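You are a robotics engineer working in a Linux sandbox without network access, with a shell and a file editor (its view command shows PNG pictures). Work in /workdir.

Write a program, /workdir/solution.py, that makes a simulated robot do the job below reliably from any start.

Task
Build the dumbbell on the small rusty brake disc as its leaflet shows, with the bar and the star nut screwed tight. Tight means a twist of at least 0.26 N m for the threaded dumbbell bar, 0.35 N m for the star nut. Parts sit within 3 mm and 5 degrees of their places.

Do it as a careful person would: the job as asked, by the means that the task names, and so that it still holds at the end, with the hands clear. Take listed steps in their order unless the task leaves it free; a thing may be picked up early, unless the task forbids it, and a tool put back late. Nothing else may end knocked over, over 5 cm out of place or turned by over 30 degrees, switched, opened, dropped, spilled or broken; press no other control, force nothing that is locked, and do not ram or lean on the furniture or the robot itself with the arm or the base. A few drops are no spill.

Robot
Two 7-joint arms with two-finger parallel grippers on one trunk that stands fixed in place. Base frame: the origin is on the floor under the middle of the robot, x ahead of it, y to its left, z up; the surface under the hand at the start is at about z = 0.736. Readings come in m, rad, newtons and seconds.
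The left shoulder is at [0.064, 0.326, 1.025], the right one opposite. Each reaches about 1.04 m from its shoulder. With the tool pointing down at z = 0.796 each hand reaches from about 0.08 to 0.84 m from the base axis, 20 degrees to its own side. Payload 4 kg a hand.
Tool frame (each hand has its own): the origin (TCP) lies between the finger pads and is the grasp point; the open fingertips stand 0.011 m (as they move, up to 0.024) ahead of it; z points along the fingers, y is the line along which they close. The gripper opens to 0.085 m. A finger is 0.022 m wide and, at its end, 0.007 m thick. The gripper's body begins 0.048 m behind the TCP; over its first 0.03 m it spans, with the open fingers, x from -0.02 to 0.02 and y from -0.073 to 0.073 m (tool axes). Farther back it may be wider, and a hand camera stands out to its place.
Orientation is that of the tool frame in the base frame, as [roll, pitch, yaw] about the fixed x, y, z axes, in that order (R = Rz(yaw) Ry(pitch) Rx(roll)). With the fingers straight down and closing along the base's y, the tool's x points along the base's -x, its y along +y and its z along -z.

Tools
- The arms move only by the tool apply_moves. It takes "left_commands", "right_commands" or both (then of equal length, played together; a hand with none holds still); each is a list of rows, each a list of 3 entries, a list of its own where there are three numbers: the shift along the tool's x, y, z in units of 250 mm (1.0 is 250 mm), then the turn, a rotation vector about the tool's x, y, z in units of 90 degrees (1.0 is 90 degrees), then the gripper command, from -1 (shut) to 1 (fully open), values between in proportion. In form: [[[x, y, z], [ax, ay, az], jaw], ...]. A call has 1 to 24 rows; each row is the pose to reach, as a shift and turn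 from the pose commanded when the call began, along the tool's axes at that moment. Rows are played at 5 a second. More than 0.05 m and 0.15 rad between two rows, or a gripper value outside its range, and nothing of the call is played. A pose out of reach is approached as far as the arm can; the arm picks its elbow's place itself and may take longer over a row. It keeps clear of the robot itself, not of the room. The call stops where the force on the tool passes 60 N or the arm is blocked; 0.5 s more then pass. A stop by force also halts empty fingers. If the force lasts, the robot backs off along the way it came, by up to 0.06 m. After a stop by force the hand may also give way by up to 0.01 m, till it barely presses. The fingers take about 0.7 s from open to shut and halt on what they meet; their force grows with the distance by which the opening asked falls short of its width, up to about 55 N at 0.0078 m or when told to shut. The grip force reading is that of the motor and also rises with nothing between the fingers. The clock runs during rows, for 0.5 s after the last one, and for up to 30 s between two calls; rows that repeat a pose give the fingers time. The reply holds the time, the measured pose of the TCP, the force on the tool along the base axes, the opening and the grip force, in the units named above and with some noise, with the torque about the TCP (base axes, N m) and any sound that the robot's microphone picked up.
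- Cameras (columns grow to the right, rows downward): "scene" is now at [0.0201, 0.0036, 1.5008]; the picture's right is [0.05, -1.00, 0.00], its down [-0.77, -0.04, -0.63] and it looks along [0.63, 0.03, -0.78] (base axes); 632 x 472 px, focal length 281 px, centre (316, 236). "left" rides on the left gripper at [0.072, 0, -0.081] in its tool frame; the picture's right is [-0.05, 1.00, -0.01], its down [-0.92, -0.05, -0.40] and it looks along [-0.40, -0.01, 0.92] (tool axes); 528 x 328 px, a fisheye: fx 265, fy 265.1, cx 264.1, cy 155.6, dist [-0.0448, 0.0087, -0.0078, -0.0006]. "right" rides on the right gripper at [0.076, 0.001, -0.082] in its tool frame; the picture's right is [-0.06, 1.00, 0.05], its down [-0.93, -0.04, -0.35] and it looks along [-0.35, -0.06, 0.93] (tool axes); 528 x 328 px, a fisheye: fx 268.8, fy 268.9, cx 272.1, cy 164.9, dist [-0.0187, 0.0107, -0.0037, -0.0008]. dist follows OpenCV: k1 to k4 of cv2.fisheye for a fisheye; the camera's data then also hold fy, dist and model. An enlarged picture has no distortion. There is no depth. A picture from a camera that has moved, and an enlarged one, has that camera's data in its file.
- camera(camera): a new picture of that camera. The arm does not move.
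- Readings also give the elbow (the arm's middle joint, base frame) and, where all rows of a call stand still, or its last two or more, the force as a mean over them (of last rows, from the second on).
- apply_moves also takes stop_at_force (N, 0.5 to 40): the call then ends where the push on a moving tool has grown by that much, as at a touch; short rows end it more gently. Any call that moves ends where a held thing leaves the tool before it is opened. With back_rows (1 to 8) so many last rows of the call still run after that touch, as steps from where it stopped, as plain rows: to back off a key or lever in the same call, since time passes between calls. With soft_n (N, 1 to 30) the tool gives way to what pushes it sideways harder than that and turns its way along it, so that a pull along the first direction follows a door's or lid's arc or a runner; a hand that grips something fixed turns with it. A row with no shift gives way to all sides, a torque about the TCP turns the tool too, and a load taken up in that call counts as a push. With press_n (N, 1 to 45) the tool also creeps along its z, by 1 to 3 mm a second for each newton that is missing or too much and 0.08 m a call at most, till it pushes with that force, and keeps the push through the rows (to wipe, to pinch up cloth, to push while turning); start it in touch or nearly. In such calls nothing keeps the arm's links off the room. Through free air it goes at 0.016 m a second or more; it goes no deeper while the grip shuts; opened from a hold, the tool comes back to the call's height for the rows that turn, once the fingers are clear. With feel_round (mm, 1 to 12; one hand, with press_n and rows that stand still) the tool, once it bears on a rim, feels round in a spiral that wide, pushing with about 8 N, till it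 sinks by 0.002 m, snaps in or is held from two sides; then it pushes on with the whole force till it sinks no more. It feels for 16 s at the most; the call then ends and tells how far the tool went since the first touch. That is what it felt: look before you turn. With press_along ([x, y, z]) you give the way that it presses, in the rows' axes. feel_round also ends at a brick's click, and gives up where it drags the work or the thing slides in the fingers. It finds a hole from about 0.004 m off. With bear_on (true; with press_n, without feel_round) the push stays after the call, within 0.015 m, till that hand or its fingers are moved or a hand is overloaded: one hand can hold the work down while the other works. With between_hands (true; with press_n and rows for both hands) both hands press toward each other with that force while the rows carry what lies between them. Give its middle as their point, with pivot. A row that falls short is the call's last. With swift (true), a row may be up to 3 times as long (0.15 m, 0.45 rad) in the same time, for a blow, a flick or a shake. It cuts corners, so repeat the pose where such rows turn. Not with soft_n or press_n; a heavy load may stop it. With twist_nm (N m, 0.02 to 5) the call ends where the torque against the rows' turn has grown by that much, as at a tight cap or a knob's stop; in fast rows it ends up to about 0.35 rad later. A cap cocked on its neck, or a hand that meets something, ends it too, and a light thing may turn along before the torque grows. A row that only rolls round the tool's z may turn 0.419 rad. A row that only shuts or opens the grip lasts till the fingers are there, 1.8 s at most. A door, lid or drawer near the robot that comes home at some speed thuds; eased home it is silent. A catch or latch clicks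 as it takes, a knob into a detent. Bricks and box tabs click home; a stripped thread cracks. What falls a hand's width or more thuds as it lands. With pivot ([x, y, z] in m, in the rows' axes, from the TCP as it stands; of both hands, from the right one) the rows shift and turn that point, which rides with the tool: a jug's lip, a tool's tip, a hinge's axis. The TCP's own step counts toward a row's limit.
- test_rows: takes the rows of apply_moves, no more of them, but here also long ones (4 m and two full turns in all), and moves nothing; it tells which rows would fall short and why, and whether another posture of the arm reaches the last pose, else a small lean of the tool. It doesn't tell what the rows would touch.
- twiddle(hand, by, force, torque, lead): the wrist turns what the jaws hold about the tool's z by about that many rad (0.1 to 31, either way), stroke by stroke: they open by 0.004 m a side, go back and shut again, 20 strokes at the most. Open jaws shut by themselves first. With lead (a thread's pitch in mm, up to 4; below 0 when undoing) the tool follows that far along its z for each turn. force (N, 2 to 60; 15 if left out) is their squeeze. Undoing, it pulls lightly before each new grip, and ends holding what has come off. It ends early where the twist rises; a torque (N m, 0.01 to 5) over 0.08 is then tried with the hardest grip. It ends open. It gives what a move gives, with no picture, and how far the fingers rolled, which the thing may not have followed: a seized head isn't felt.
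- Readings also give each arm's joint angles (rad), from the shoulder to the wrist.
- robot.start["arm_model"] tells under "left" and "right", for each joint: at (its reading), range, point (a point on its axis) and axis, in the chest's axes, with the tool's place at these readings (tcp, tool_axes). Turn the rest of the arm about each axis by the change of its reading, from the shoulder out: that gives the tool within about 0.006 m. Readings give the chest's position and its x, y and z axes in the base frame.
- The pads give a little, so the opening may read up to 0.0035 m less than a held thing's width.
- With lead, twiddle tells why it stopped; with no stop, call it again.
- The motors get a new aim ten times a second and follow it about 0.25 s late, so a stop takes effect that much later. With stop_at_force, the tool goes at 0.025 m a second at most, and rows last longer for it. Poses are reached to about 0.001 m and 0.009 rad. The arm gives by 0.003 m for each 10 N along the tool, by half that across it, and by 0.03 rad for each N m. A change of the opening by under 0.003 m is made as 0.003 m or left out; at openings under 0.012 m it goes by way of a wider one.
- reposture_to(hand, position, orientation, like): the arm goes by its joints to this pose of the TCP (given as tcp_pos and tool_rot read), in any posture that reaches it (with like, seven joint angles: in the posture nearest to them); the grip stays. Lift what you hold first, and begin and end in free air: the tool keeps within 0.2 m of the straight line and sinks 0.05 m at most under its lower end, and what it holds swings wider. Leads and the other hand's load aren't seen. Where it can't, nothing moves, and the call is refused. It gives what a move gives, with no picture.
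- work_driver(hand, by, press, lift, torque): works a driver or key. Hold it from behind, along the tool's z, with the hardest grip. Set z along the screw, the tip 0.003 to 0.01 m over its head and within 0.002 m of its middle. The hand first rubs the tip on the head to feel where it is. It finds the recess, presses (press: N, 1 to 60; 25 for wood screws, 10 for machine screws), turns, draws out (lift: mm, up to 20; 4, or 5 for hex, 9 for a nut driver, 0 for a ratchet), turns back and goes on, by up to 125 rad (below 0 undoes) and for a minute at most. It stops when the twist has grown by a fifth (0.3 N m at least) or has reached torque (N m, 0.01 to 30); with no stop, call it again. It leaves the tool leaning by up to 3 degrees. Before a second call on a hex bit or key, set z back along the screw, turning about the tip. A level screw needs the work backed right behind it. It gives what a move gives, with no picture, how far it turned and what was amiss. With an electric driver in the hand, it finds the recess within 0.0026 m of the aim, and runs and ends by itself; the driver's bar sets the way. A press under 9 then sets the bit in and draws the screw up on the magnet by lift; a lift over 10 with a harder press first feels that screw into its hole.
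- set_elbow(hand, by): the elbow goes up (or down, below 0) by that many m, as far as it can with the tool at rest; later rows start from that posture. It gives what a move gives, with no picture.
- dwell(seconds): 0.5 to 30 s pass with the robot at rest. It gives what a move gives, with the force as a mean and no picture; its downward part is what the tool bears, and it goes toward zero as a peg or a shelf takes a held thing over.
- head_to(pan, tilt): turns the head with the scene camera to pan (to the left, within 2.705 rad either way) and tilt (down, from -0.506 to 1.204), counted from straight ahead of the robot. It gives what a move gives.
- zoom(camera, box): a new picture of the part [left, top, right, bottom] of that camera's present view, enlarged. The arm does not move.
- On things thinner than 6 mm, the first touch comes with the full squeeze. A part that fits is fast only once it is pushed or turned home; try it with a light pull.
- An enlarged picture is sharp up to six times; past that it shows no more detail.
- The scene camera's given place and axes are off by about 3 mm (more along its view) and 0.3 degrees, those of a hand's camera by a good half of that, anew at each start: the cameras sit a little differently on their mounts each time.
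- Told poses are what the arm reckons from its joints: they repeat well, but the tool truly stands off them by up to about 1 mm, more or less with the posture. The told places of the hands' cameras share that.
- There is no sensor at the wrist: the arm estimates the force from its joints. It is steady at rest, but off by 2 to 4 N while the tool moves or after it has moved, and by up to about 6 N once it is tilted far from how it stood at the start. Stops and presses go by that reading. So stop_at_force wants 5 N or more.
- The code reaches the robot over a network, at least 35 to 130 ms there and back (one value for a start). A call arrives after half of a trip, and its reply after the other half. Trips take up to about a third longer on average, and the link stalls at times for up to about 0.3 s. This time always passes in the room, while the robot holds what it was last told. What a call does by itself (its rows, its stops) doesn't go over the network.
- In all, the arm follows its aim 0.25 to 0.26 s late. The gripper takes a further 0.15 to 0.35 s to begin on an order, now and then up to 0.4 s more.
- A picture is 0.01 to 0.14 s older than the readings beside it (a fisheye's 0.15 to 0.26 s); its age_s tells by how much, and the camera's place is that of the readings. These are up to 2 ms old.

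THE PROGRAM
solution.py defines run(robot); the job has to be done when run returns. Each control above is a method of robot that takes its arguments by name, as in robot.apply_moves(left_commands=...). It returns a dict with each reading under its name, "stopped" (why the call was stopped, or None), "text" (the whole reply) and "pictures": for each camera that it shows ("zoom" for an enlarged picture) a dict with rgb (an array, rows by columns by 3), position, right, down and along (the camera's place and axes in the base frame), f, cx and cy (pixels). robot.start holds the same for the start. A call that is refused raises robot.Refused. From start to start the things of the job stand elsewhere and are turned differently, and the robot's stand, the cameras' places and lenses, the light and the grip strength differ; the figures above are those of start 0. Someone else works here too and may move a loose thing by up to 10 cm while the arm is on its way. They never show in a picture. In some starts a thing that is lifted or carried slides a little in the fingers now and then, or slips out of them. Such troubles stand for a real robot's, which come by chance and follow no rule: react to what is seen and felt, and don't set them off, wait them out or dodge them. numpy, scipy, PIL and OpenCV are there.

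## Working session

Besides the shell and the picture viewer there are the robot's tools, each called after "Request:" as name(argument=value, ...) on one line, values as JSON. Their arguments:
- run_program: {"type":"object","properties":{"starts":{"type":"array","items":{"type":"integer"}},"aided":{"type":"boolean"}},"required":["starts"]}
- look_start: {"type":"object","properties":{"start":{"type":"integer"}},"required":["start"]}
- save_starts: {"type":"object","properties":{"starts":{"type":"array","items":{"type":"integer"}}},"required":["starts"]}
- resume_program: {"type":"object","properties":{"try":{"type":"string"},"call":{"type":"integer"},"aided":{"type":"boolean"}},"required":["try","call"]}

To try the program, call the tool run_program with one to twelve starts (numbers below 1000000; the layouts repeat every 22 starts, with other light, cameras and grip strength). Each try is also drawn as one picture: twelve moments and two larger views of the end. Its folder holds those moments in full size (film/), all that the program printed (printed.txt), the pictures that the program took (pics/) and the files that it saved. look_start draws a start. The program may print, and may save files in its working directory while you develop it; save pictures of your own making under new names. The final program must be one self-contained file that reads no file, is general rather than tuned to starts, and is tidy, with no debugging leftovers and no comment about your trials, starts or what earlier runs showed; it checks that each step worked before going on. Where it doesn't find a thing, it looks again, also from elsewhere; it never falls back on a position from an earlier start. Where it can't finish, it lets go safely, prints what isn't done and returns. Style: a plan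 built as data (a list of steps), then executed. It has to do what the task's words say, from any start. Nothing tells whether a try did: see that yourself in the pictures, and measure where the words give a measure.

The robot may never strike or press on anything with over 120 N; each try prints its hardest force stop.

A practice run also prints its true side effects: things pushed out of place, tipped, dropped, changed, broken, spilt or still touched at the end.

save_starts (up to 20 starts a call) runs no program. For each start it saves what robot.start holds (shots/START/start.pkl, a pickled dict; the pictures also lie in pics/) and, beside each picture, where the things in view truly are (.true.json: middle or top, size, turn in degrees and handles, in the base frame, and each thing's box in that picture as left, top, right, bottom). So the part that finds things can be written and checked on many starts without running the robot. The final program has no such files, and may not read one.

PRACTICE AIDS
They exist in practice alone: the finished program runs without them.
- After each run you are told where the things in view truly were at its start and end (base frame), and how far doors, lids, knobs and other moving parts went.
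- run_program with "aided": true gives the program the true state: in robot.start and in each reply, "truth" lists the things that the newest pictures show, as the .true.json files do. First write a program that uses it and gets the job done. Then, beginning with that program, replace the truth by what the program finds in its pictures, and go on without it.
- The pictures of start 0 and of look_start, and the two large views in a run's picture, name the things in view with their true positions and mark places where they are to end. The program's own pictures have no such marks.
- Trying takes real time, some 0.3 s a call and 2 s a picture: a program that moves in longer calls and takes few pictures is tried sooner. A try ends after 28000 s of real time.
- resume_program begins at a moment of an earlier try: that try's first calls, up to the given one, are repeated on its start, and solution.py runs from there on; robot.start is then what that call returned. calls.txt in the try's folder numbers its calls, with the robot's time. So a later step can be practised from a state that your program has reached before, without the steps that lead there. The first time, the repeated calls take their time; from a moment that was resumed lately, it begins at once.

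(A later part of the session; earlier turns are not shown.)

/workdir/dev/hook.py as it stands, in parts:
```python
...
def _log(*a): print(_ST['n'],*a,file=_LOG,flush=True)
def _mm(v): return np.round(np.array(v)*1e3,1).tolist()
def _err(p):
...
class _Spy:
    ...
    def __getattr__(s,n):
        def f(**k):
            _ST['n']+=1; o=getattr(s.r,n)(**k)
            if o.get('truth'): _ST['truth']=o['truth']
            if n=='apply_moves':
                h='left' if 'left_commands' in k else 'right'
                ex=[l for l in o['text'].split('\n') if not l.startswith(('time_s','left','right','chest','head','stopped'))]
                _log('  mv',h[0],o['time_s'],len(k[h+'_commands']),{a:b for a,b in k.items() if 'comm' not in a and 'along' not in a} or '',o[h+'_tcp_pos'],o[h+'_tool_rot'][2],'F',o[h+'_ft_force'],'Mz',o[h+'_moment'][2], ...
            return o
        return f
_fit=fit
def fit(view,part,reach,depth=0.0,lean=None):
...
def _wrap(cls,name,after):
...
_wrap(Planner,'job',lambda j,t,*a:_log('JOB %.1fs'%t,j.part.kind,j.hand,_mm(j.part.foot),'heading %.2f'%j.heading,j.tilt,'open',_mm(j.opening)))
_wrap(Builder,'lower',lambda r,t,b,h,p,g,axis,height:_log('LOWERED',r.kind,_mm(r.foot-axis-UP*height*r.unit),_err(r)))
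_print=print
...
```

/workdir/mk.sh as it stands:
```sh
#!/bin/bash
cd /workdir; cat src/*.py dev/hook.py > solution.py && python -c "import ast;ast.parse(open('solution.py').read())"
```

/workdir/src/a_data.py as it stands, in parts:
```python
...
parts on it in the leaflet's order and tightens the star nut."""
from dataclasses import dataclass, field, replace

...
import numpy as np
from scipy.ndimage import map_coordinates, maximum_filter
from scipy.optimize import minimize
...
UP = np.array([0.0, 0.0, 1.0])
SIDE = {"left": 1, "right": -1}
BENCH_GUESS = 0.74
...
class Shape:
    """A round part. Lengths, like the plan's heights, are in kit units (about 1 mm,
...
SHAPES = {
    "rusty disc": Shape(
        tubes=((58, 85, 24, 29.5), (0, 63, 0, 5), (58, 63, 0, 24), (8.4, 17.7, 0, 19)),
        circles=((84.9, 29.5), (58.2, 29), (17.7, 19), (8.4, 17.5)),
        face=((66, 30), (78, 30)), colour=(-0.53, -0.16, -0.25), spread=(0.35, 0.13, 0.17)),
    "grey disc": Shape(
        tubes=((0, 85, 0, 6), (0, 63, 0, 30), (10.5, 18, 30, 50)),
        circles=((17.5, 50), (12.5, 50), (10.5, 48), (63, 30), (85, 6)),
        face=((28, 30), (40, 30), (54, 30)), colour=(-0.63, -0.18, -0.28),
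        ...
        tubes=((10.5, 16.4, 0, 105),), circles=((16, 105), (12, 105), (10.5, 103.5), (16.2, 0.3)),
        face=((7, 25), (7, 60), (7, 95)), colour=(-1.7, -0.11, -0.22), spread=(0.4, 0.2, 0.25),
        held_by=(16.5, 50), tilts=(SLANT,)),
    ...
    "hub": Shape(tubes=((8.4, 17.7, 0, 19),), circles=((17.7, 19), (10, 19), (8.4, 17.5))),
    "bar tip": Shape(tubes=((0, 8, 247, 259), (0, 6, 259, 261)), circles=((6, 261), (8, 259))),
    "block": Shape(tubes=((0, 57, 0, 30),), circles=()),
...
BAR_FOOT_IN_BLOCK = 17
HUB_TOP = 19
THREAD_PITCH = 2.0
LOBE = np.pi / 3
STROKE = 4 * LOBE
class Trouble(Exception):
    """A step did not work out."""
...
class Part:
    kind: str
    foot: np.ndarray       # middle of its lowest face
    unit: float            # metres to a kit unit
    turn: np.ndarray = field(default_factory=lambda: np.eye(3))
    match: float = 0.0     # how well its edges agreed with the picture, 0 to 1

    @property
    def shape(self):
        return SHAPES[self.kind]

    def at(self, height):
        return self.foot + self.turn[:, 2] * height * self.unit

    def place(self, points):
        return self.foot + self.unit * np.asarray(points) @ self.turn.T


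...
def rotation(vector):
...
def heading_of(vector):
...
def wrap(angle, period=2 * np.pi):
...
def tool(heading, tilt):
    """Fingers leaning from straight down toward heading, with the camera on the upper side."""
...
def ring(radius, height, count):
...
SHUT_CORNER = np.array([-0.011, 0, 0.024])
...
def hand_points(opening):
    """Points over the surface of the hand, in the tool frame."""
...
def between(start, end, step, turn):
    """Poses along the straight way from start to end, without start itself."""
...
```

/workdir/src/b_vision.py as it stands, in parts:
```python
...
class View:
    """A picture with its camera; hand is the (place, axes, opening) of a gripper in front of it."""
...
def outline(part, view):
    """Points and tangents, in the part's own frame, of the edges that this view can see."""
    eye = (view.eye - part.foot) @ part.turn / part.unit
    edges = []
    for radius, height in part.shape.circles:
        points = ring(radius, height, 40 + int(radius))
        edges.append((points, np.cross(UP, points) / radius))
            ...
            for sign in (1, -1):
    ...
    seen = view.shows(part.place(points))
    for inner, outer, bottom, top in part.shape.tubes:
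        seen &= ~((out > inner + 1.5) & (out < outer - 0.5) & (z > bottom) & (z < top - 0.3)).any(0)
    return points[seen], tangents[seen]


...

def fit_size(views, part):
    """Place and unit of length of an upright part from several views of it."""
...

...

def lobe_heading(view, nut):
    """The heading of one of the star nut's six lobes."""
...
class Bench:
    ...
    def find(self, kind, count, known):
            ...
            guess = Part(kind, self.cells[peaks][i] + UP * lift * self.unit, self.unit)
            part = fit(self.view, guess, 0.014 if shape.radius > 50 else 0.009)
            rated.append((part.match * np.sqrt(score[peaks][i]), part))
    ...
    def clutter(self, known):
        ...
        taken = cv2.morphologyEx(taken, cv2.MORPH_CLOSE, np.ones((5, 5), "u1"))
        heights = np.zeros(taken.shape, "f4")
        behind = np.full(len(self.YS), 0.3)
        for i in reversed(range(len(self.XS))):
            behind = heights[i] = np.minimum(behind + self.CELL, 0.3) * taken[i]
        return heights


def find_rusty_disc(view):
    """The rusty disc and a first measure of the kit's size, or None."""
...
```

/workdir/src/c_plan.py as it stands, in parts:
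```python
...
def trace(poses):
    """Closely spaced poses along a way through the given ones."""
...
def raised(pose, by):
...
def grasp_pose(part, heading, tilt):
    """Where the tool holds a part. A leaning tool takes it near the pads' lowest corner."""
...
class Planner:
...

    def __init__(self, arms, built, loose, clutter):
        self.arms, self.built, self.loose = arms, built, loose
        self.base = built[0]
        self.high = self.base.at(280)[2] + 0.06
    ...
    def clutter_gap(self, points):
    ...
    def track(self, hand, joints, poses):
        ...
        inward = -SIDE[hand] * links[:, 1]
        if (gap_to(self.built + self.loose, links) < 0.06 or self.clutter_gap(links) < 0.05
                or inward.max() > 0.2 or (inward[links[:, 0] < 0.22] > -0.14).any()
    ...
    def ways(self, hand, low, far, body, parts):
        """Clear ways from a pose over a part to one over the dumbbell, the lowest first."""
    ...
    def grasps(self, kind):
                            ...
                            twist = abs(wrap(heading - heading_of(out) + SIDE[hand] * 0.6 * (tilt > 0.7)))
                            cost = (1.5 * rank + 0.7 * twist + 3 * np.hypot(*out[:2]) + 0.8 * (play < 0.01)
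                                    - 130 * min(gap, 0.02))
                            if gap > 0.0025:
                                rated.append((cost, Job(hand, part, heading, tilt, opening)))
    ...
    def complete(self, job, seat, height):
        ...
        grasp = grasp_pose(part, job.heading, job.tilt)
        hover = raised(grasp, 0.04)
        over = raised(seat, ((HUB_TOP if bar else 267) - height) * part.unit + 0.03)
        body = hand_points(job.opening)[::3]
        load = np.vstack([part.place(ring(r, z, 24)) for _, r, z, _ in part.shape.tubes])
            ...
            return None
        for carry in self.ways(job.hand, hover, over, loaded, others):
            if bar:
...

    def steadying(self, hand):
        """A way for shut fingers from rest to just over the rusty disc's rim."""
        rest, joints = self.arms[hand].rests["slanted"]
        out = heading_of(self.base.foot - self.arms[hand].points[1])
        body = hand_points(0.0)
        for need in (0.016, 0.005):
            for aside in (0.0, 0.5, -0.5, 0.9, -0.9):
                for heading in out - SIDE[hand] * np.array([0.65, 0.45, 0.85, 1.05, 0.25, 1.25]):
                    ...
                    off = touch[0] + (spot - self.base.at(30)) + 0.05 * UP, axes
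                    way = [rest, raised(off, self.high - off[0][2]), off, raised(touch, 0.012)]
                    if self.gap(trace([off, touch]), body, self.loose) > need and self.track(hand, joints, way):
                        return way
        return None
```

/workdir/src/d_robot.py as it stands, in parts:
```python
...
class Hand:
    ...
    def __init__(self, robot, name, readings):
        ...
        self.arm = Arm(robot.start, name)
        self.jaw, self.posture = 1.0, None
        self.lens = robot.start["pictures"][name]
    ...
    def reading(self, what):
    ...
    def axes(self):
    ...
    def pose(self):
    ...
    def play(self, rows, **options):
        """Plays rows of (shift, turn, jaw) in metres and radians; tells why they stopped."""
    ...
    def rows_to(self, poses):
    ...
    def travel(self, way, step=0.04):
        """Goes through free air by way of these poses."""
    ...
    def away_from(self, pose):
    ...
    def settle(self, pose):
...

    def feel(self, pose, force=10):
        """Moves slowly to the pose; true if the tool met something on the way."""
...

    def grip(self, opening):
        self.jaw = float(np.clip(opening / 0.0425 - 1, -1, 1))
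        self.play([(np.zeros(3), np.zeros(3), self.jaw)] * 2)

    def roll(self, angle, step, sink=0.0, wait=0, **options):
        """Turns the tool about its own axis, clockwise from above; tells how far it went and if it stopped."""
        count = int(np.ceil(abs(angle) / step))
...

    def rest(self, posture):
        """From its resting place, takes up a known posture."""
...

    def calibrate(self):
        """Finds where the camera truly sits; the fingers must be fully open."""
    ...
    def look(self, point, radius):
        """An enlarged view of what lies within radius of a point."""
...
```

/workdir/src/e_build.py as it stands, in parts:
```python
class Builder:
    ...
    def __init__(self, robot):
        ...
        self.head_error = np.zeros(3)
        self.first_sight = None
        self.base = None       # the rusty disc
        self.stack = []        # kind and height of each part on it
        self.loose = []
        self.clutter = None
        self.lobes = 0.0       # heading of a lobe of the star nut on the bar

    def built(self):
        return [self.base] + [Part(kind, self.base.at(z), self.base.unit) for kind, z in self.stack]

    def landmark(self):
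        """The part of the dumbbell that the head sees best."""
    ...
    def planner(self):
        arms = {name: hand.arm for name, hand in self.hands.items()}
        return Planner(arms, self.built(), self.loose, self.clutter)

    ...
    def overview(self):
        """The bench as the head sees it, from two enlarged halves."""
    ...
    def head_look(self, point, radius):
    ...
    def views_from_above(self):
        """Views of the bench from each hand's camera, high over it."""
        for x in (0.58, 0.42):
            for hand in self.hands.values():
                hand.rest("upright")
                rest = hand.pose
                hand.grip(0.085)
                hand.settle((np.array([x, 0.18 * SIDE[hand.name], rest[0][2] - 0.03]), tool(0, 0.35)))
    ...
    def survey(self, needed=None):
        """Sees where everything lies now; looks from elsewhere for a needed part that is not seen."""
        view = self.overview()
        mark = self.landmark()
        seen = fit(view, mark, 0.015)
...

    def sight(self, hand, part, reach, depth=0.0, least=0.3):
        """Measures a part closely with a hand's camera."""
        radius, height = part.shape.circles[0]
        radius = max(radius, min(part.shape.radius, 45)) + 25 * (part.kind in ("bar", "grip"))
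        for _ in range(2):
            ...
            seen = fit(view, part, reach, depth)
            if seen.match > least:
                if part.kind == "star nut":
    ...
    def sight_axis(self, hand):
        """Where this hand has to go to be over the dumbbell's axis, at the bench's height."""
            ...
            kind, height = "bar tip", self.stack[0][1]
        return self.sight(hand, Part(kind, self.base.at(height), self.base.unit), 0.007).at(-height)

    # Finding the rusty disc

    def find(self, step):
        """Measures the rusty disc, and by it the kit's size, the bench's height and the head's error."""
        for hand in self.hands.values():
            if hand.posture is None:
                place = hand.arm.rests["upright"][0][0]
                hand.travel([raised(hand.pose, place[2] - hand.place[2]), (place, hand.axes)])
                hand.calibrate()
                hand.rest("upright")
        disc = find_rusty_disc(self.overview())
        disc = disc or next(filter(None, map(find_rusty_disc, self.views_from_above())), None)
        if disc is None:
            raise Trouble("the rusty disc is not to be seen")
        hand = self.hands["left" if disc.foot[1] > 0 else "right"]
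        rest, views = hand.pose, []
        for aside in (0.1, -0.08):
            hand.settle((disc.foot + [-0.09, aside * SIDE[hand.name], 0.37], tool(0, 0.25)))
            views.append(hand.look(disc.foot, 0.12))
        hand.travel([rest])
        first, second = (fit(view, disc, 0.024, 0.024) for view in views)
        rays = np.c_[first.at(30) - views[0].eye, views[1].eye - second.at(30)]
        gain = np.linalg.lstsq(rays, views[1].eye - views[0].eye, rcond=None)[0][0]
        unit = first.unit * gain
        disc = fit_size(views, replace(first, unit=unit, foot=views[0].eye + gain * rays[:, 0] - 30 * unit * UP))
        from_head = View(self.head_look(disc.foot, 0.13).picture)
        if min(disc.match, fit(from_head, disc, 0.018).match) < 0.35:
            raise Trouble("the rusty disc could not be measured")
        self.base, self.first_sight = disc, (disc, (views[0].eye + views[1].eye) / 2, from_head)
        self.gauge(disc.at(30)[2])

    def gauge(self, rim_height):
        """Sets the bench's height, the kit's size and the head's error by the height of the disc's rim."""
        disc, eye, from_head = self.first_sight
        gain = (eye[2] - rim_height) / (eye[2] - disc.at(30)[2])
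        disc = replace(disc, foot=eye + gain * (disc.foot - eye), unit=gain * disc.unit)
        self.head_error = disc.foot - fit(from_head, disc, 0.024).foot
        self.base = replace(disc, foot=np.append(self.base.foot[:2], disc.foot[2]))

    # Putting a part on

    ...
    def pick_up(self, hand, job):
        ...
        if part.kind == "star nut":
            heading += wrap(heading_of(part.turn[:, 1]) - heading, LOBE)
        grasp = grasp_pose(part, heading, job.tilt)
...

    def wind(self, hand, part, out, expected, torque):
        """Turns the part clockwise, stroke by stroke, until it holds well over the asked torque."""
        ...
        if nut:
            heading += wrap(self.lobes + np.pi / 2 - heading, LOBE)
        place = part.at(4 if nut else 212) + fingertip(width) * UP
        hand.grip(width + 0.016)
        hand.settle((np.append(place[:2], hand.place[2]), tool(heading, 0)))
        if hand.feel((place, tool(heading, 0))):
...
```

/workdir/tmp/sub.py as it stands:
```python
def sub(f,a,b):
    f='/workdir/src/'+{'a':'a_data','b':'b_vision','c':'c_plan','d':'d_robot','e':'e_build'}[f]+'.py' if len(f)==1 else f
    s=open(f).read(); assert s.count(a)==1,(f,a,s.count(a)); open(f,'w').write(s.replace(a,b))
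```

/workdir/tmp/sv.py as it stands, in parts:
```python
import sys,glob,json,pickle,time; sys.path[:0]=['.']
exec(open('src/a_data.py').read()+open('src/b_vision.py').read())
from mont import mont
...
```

View /workdir/tmp/a.png

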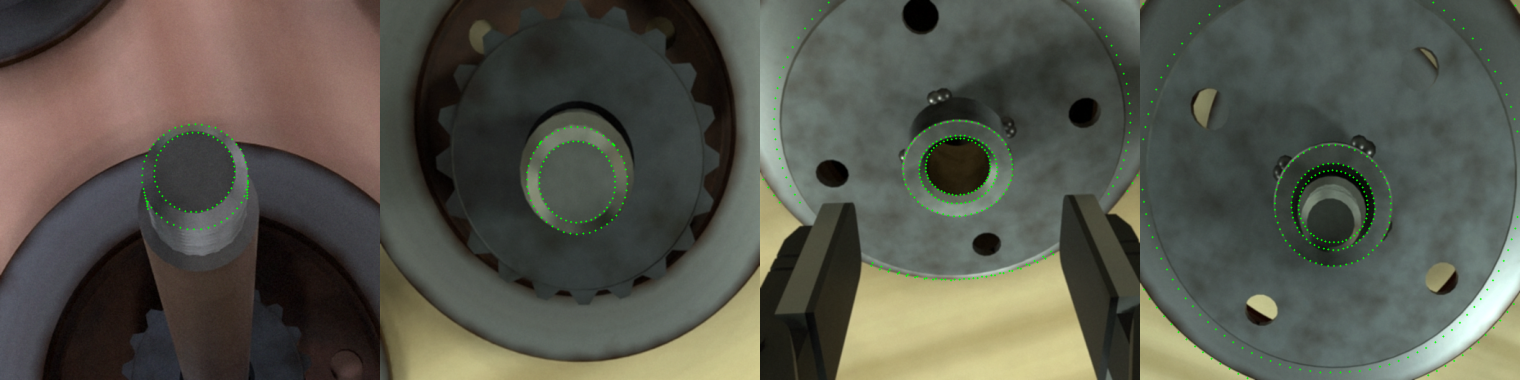

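```bash
cd /workdir && python - <<'E'
exec(open('tmp/sub.py').read())
sub('a','''tubes=((0, 85, 0, 6), (0, 63, 0, 30), (10.5, 18, 30, 50)),
        circles=((17.5, 50), (12.5, 50), (10.5, 48), (63, 30), (85, 6)),''','''tubes=((0, 85, 0, 5), (0, 61, 0, 30), (10.5, 18, 30, 50)),
        circles=((17.6, 50), (12.4, 50), (10.5, 48), (61, 30), (85, 5)),''')
sub('a','''"bar tip": Shape(tubes=((0, 8, 247, 259), (0, 6, 259, 261)), circles=((6, 261), (8, 259))),''','''"bar tip": Shape(tubes=((0, 10, 215, 241.5), (0, 8, 241.5, 259), (0, 6, 259, 261)),
                     circles=((6.2, 261), (8, 259), (10, 241.5))),''')
sub('a','''    match: float = 0.0     # how well its edges agreed with the picture, 0 to 1
''','''    match: float = 0.0     # how well its edges agreed with the picture, 0 to 1
    bar: float = 0.0       # how far the bar reaches up through it
''')
sub('a','HUB_TOP = 19\n','HUB_TOP = 19\nBAR_TOP = 267\n')
sub('b','''    for inner, outer, bottom, top in part.shape.tubes:
        seen &=''','''    for inner, outer, bottom, top in part.shape.tubes + ((0, 9.5, 0, part.bar),):
        seen &=''')
s=open('src/b_vision.py').read(); a=s.index('def fit_size'); b=s.index('def lobe_heading'); open('src/b_vision.py','w').write(s[:a]+s[b:])
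sub('b','0.014 if shape.radius > 50 else 0.009','0.02 if max(shape.radius, shape.height) > 50 else 0.009')
sub('a','face=((7, 25), (7, 60), (7, 95))','face=((7, 12), (7, 55), (7, 100))')
sub('b','''        heights = np.zeros(taken.shape, "f4")
        behind = np.full(len(self.YS), 0.3)
        for i in reversed(range(len(self.XS))):
            behind = heights[i] = np.minimum(behind + self.CELL, 0.3) * taken[i]
        return heights
''','''        # Thin spikes do not show, so a thing counts as tall as it is long, outward and in depth.
        count, things = cv2.connectedComponents(taken)
        outward = np.abs(self.cells[..., 1])
        nearest = minimum(outward, things, range(count))[things]
        heights = (np.minimum(0.035 + outward - nearest, 0.17) * taken).astype("f4")
        behind = np.full(len(self.YS), 0.3)
        for i in reversed(range(len(self.XS))):
            behind = np.minimum(behind + self.CELL, 0.3) * taken[i]
            heights[i] = np.maximum(heights[i], behind)
        return heights
''')
sub('a','import map_coordinates, maximum_filter','import map_coordinates, maximum_filter, minimum')
sub('c','self.clutter_gap(links) < 0.05','self.clutter_gap(links - 0.05 * UP) < 0.05')
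sub('c','''    def __init__(self, arms, built, loose, clutter):
        self.arms, self.built, self.loose = arms, built, loose
''','''    def __init__(self, arms, built, loose, clutter, failed):
        self.arms, self.built, self.loose, self.failed = arms, built, loose, failed
''')
sub('c','''                            cost = (1.5 * rank + 0.7 * twist + 3 * np.hypot(*out[:2]) + 0.8 * (play < 0.01)
                                    - 130 * min(gap, 0.02))
''','''                            tried = sum(old.hand == hand and abs(wrap(old.heading - heading)) < 0.45
                                        and np.linalg.norm(old.part.foot - part.foot) < 0.01 for old in self.failed)
                            cost = (1.5 * rank + 0.7 * twist + 3 * np.hypot(*out[:2]) + 0.8 * (play < 0.01)
                                    + 2 * tried - 130 * min(gap, 0.02))
''')
sub('c','''        hover = raised(grasp, 0.04)
        over = raised(seat, ((HUB_TOP if bar else 267) - height) * part.unit + 0.03)
''','''        hover = raised(grasp, max(0.04, (part.shape.height - part.shape.held_by[1]) * part.unit + 0.02))
        over = raised(seat, ((HUB_TOP if bar else BAR_TOP) - height) * part.unit + 0.03)
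''')
sub('c','self.ways(job.hand, hover, over, loaded, others)','self.ways(job.hand, raised(grasp, 0.04) if bar else hover, over, loaded, others)')
sub('c','raised(touch, 0.012)','raised(touch, 0.022)')
sub('c','''    def steadying(self, hand):
        """A way for shut fingers from rest to just over the rusty disc's rim."""
        rest, joints = self.arms[hand].rests["slanted"]
        out = heading_of(self.base.foot - self.arms[hand].points[1])
        body = hand_points(0.0)
        for need in (0.016, 0.005):
''','''    def steadying(self):
        """A hand, and a way for its shut fingers from rest to just over the rusty disc's rim."""
        body = hand_points(0.0)
        for hand, need in (("right", 0.016), ("left", 0.016), ("right", 0.005), ("left", 0.005)):
            rest, joints = self.arms[hand].rests["slanted"]
            out = heading_of(self.base.foot - self.arms[hand].points[1])
''')
sub('c','''                        return way
        return None
''','''                        return hand, way
        raise Trouble("no hand can reach the rusty disc's rim")
''')
s=open('src/d_robot.py').read(); a=s.index('    def feel('); b=s.index('    def grip(')
s=s[:a]+'''    def feel(self, pose):
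        """Moves slowly to the pose; true if the tool met something on the way.
        The force reading is rough, so a touch counts only if it comes twice at one place."""
        touch = None
        for _ in range(12):
            poses = between(self.pose, pose, 0.04, 0.1)
            stopped = self.play(self.rows_to(poses[:3]), stop_at_force=10 if touch is None else 12)
            if not stopped:
                if self.away_from(poses[:3][-1]) > 0.006:
                    raise Trouble(f"something holds the {self.name} arm back")
                if len(poses) <= 3:
                    return False
            elif "force" not in stopped:
                raise Trouble(stopped)
            elif touch is not None and np.linalg.norm(self.place - touch) < 0.0012:
                break
            else:
                touch = self.place
        return True

    def withdraw(self, way):
        """Rises straight up to the way's height and follows it."""
        self.travel([raised(self.pose, max(way[0][0][2] - self.place[2], 0))] + way)

'''+s[b:]
a=s.index('    def rest('); b=s.index('    def calibrate(')
s=s[:a]+'''    def park(self):
        """Goes up and out of the way, wherever the hand is."""
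        place = self.arm.rests["upright"][0][0]
        if np.linalg.norm((self.place - place) * (0.2, 1, 1)) > 0.035:
            self.withdraw([(place, self.axes)])

    def rest(self, posture):
        """Takes up a known posture at the resting place."""
        (place, axes), joints = self.arm.rests[posture]
        self.park()
        if np.abs(self.reading("joint angles") - joints).max() > 0.2:
            self.readings.update(self.robot.reposture_to(
                hand=self.name, position=place.tolist(), like=joints.tolist(),
                orientation=Rotation.from_matrix(axes).as_euler("xyz").tolist()))

'''+s[b:]
s=s.replace('self.jaw, self.posture = 1.0, None','self.jaw = 1.0')
open('src/d_robot.py','w').write(s)

sub('e','''        self.clutter = None
''','''        self.clutter = None
        self.failed = []       # jobs whose grasp did not work
''')
sub('e','Part(kind, self.base.at(z), self.base.unit) for kind, z in self.stack]','self.on_axis(kind, z) for kind, z in self.stack]')
sub('e','''    def built(self):''','''    def on_axis(self, kind, height):
        bar = 0 if kind in ("hub", "bar", "bar tip") else BAR_TOP - height
        return Part(kind, self.base.at(height), self.base.unit, bar=bar)

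    def built(self):''')
sub('e','self.loose, self.clutter)','self.loose, self.clutter, self.failed)')
sub('e','self.sight(hand, Part(kind, self.base.at(height), self.base.unit), 0.007).at(-height)','self.sight(hand, self.on_axis(kind, height), 0.008).at(-height)')
sub('e','depth=0.0, least=0.3):','depth=0.0):')
sub('e','seen.match > least','seen.match > 0.24')
sub('e',' + 25 * (part.kind in ("bar", "grip"))',' + 10 * (part.kind == "grip")')
s=open('src/e_build.py').read(); a=s.index('    # Finding the rusty disc'); b=s.index('    def wind(')
s=s[:a]+'''    # Finding the rusty disc

    def find(self, step):
        """Looks at the rusty disc and touches it, to gauge the kit, the bench and the cameras."""
        for hand in self.hands.values():
            hand.rest("upright")
            hand.grip(0.085)
            hand.calibrate()
        disc = find_rusty_disc(self.overview())
        disc = disc or next(filter(None, map(find_rusty_disc, self.views_from_above())), None)
        if disc is None:
            raise Trouble("the rusty disc is not to be seen")
        hand = self.hands["left"]
        rest = hand.pose
        hand.travel([(disc.foot + [-0.09, 0.02, 0.37], tool(0, 0.25))])
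        view = hand.look(disc.foot, 0.12)
        hand.travel([rest])
        from_head = View(self.head_look(disc.foot, 0.13).picture)
        disc = fit(view, disc, 0.024, 0.024)
        if min(disc.match, fit(from_head, disc, 0.024).match) < 0.35:
            raise Trouble("the rusty disc is not where it was")
        self.gauge(disc, view.eye, from_head, BENCH_GUESS + 30 * disc.unit)
        self.survey()
        name, way = self.planner().steadying()
        mark = self.from_head(self.base)
        with self.steadied(self.hands[name], way) as rim_height:
            pass
        self.check_unmoved(mark)
        self.gauge(disc, view.eye, from_head, rim_height)

    def gauge(self, disc, eye, from_head, rim_height):
        """The disc as a hand saw it from eye gets its true distance and size by the height of its rim."""
        gain = (eye[2] - rim_height) / (eye[2] - disc.at(30)[2])
        self.base = replace(disc, foot=eye + gain * (disc.foot - eye), unit=gain * disc.unit)
        self.head_error = self.base.foot - fit(from_head, self.base, 0.024).foot
        self.loose = []

    @contextmanager
    def steadied(self, hand, way):
        """Keeps the hand's shut fingers pressing on the rusty disc's rim; gives the rim's height."""
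        hand.rest("slanted")
        hand.grip(0)
        try:
            hand.travel(way[1:])
            hand.play(hand.rows_to([hand.pose] * 12), press_n=25, bear_on=True,
                      press_along=(-UP @ hand.axes).tolist())
            height = (hand.place + hand.axes @ SHUT_CORNER)[2]
            if hand.reading("ft_force")[2] < 12 or abs(height - self.base.at(30)[2]) > 0.017:
                raise Trouble("the steadying hand missed the rusty disc's rim")
            yield height
        finally:
            hand.travel([raised(hand.pose, 0.02)])
            hand.withdraw(way[-2::-1])

    def check_unmoved(self, mark):
        now = self.from_head(mark)
        if now.match < 0.2 or np.linalg.norm(now.foot - mark.foot) > 0.0045:
            raise Trouble("the rusty disc has been moved")

    # Putting a part on

    def fit(self, step):
        kind, height = step["part"], step["rests_at"]
        self.survey(kind)
        job = self.planner().job(kind, height)
        hand = self.hands[job.hand]
        hand.rest(job.posture)
        hand.grip(0.085 if kind == "bar" else job.opening)
        mark = self.from_head(self.landmark())
        way_out = job.leave[-1:]
        try:
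            hand.travel(job.enter)
            way_out = job.enter[:1] + way_out
            axis = self.sight_axis(hand)
            hand.grip(job.opening)
            hand.travel(job.fetch)
            way_out = job.fetch[::-1] + way_out
            part, grasp = self.pick_up(hand, job)
            try:
                hand.travel(job.carry, step=0.03)
                self.check_unmoved(mark)
                self.lower(hand, part, grasp, axis, height)
            except Trouble:
                self.put_back(hand, job, grasp)
                raise
            way_out = job.leave
            hand.grip(job.opening)
            seated = replace(self.on_axis(kind, height), foot=axis + height * part.unit * UP)
            part = self.sight(hand, seated, 0.004, 0.0 if kind == "bar" else 0.012)
            if abs(part.foot[2] - seated.foot[2]) > 0.006:
                raise Trouble(f"the {kind} does not sit at its height")
            self.stack.append((kind, height))
        finally:
            hand.withdraw(way_out)

    @staticmethod
    def holds(hand, part):
        return abs(hand.opening - 2 * part.shape.held_by[0] * part.unit + 0.001) < 0.004

    def pick_up(self, hand, job):
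        """Looks at the part from just above and grips it; gives the part and the tool's pose."""
        kind, heading = job.part.kind, job.heading
        self.loose.remove(job.part)
        self.failed.append(job)
        top = replace(job.part, kind="bar tip" if kind == "bar" else kind)
        part = replace(self.sight(hand, top, 0.011), kind=kind)
        if kind == "star nut":
            heading += wrap(heading_of(part.turn[:, 1]) - heading, LOBE)
        grasp = grasp_pose(part, heading, job.tilt)
        hand.settle(raised(grasp, hand.place[2] - grasp[0][2]))
        if hand.feel(grasp) and hand.place[2] > grasp[0][2] + 0.0015:
            raise Trouble(f"the fingers met something beside the {kind}")
        hand.settle(grasp)
        hand.grip(0)
        if not self.holds(hand, part):
            hand.grip(job.opening)
            raise Trouble(f"the fingers did not close on the {kind}")
        self.failed.pop()
        across = hand.axes[:, 1]
        return replace(part, foot=part.foot - across * (across @ (part.foot - hand.place))), hand.pose

    @staticmethod
    def put_back(hand, job, grasp):
        """Returns the way that the part was carried and, if it is still held, sets it down."""
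        way = trace(job.carry)
        nearest = int(np.argmin([np.linalg.norm((p - hand.place) * (1, 1, 0.2)) for p, _ in way]))
        held = hand.opening > 1.5 * job.part.shape.held_by[0] * job.part.unit
        try:
            hand.grip(0 if held else job.opening)
            hand.withdraw(way[nearest::-1] if held else way[nearest:nearest + 1])
            if held:
                hand.settle(raised(grasp, 0.03))
        finally:
            if held:
                hand.feel(raised(hand.pose, grasp[0][2] - 0.001 - hand.place[2]))
                hand.grip(job.opening)

    @staticmethod
    def carried(part, then, now):
        """A held part after the tool went from one pose to another."""
        turn = now[1] @ then[1].T
        return replace(part, foot=now[0] + turn @ (part.foot - then[0]), turn=turn @ part.turn)

    def in_hand(self, hand, part):
        """Measures how the held part lies in the fingers now."""
        if not self.holds(hand, part):
            raise Trouble(f"the {part.kind} has slipped in the fingers")
        bar = part.kind == "bar"
        view = hand.look(part.at(part.shape.circles[0][1]), 0.08 if bar else 0.045)
        level = fit(view, part, 0.009, 0.0 if bar else 0.012)
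        leaning = fit(view, level, 0.004, 0.0 if bar else 0.006, lean=hand.axes[:, 1])
        best = leaning if leaning.match > level.match + 0.04 else level
        return best if best.match > 0.18 else part

    def lower(self, hand, part, grasp, axis, height):
        """Lines the held part up with the axis and lowers it until it rests at its height."""
        mouth = (HUB_TOP if part.kind == "bar" else BAR_TOP) * part.unit
        seat = height * part.unit

        def probe(aside):
            """How high the part's foot gets stopped when it is lowered this far off the axis."""
            upright = rotation(np.cross(part.turn[:, 2], UP))
            lowest = axis + aside + upright @ (grasp[0] - part.foot), upright @ grasp[1]
            hand.settle(raised(lowest, mouth + 0.02))
            hand.feel(raised(lowest, seat - 0.005))
            return self.carried(part, grasp, hand.pose).foot[2] - axis[2]

        for number, aside in enumerate(np.vstack([np.zeros((2, 3)), ring(0.002, 0, 4), ring(0.004, 0, 6)])):
            part, grasp = self.in_hand(hand, self.carried(part, grasp, hand.pose)), hand.pose
            reached = probe(aside)
            if reached < seat + 0.003:
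                return
            hand.travel([raised(hand.pose, mouth + 0.02 - reached)], step=0.015)
            if part.kind == "bar" and number == 0:
                # The fingers hide how far the bar has slid down; a touch on the hub's face tells.
                reached = probe(np.cross(UP, hand.axes[:, 1]) * 13 * part.unit)
                part = replace(part, foot=part.foot + (mouth - reached) * UP)
                hand.travel([raised(hand.pose, 0.02)])
        raise Trouble(f"the {part.kind} does not go on")

    # Screwing

    def screw(self, step):
        """One hand steadies the rusty disc while the other screws the top part down."""
        kind, height = self.stack[-1]
        self.survey()
        name, way = self.planner().steadying()
        hand = next(h for h in self.hands.values() if h.name != name)
        hand.rest("upright")
        hand.grip(2 * SHAPES[kind].held_by[0] * self.base.unit + 0.016)
        rest = hand.pose
        out = heading_of(self.base.foot - hand.arm.points[1])
        lookout = self.base.at(280) + 0.04 * UP - 0.06 * tool(out, 0)[:, 0], tool(out, 0)
        with self.steadied(self.hands[name], way):
            try:
                hand.travel([lookout])
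                top = self.on_axis("bar tip" if kind == "bar" else kind, height)
                top = self.sight(hand, top, 0.008, 0.014)
                left = max((top.foot[2] - self.base.foot[2]) / top.unit - step["rests_at"], 0)
                self.wind(hand, replace(top, kind=kind), out, left / THREAD_PITCH * 2 * np.pi, step["torque"])
                hand.withdraw([lookout])
                home = replace(self.on_axis(top.kind, step["rests_at"]), foot=top.at(-left))
                if self.sight(hand, home, 0.009, 0.014).foot[2] > home.foot[2] + 0.003:
                    raise Trouble(f"the {kind} has not gone all the way down")
                self.stack[-1] = kind, step["rests_at"]
            finally:
                hand.grip(0.085)
                hand.withdraw([lookout, rest])

'''+s[b:]
s=s.replace("wrap(self.lobes + np.pi / 2 - heading, LOBE)","wrap(heading_of(part.turn[:, 1]) - heading, LOBE)")
s=s.replace("        self.lobes = 0.0       # heading of a lobe of the star nut on the bar\n","").replace("        self.first_sight = None\n","")
s=s.replace("        hand.grip(width + 0.016)\n        hand.settle((np.append","        hand.settle((np.append")
s=s.replace('''        view = self.overview()
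        mark =''','''        for hand in self.hands.values():
            hand.park()
        view = self.overview()
        mark =''')
open('src/e_build.py','w').write(s)
sub('a','from dataclasses import','from contextlib import contextmanager\nfrom dataclasses import')
sub('d','''        self.jaw = float(np.clip(opening / 0.0425 - 1, -1, 1))
        self.play([(np.zeros(3), np.zeros(3), self.jaw)] * 2)
''','''        jaw = float(np.clip(opening / 0.0425 - 1, -1, 1))
        if jaw != self.jaw:
            self.jaw = jaw
            self.play([(np.zeros(3), np.zeros(3), jaw)] * 2)
''')
sub('dev/hook.py',"_wrap(Builder,'lower',lambda r,t,b,h,p,g,axis,height:_log('LOWERED',r.kind,_mm(r.foot-axis-UP*height*r.unit),_err(r)))","_wrap(Builder,'lower',lambda r,t,b,h,p,g,axis,height:_log('LOWERED',p.kind,_mm(b.carried(p,g,h.pose).foot-axis-UP*height*p.unit)))")
sub('dev/hook.py',"            if o.get('truth'): _ST['truth']=o['truth']\n","""            if o.get('truth'):
                for t in o['truth']:
                    old=[u for u in _ST['truth'] if u['name']==t['name']]; c=np.array(t['centre'])
                    near=min(np.linalg.norm(c-o[h+'_tcp_pos']) for h in SIDE) if 'left_tcp_pos' in o else 1
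                    if len(old)==sum(u['name']==t['name'] for u in o['truth']) and near>0.06 and min(np.linalg.norm(c-u['centre']) for u in old)>0.008:
                        _log('JUMP',t['name'],[u['centre'] for u in old],'->',t['centre'],'tilt',t['tilt'],'hand %.2f'%near)
                _ST['truth']=o['truth']
""")
E
grep -n "def put_back" -A16 src/e_build.py | head -0; sed -i 's/Planner(\(.*\))\.job/Planner(\1).job/' tmp/pl.py; grep -n "Planner" tmp/pl.py
```

```text
13:        t=time.time(); pl=Planner(arms,built,loose,cl)
```

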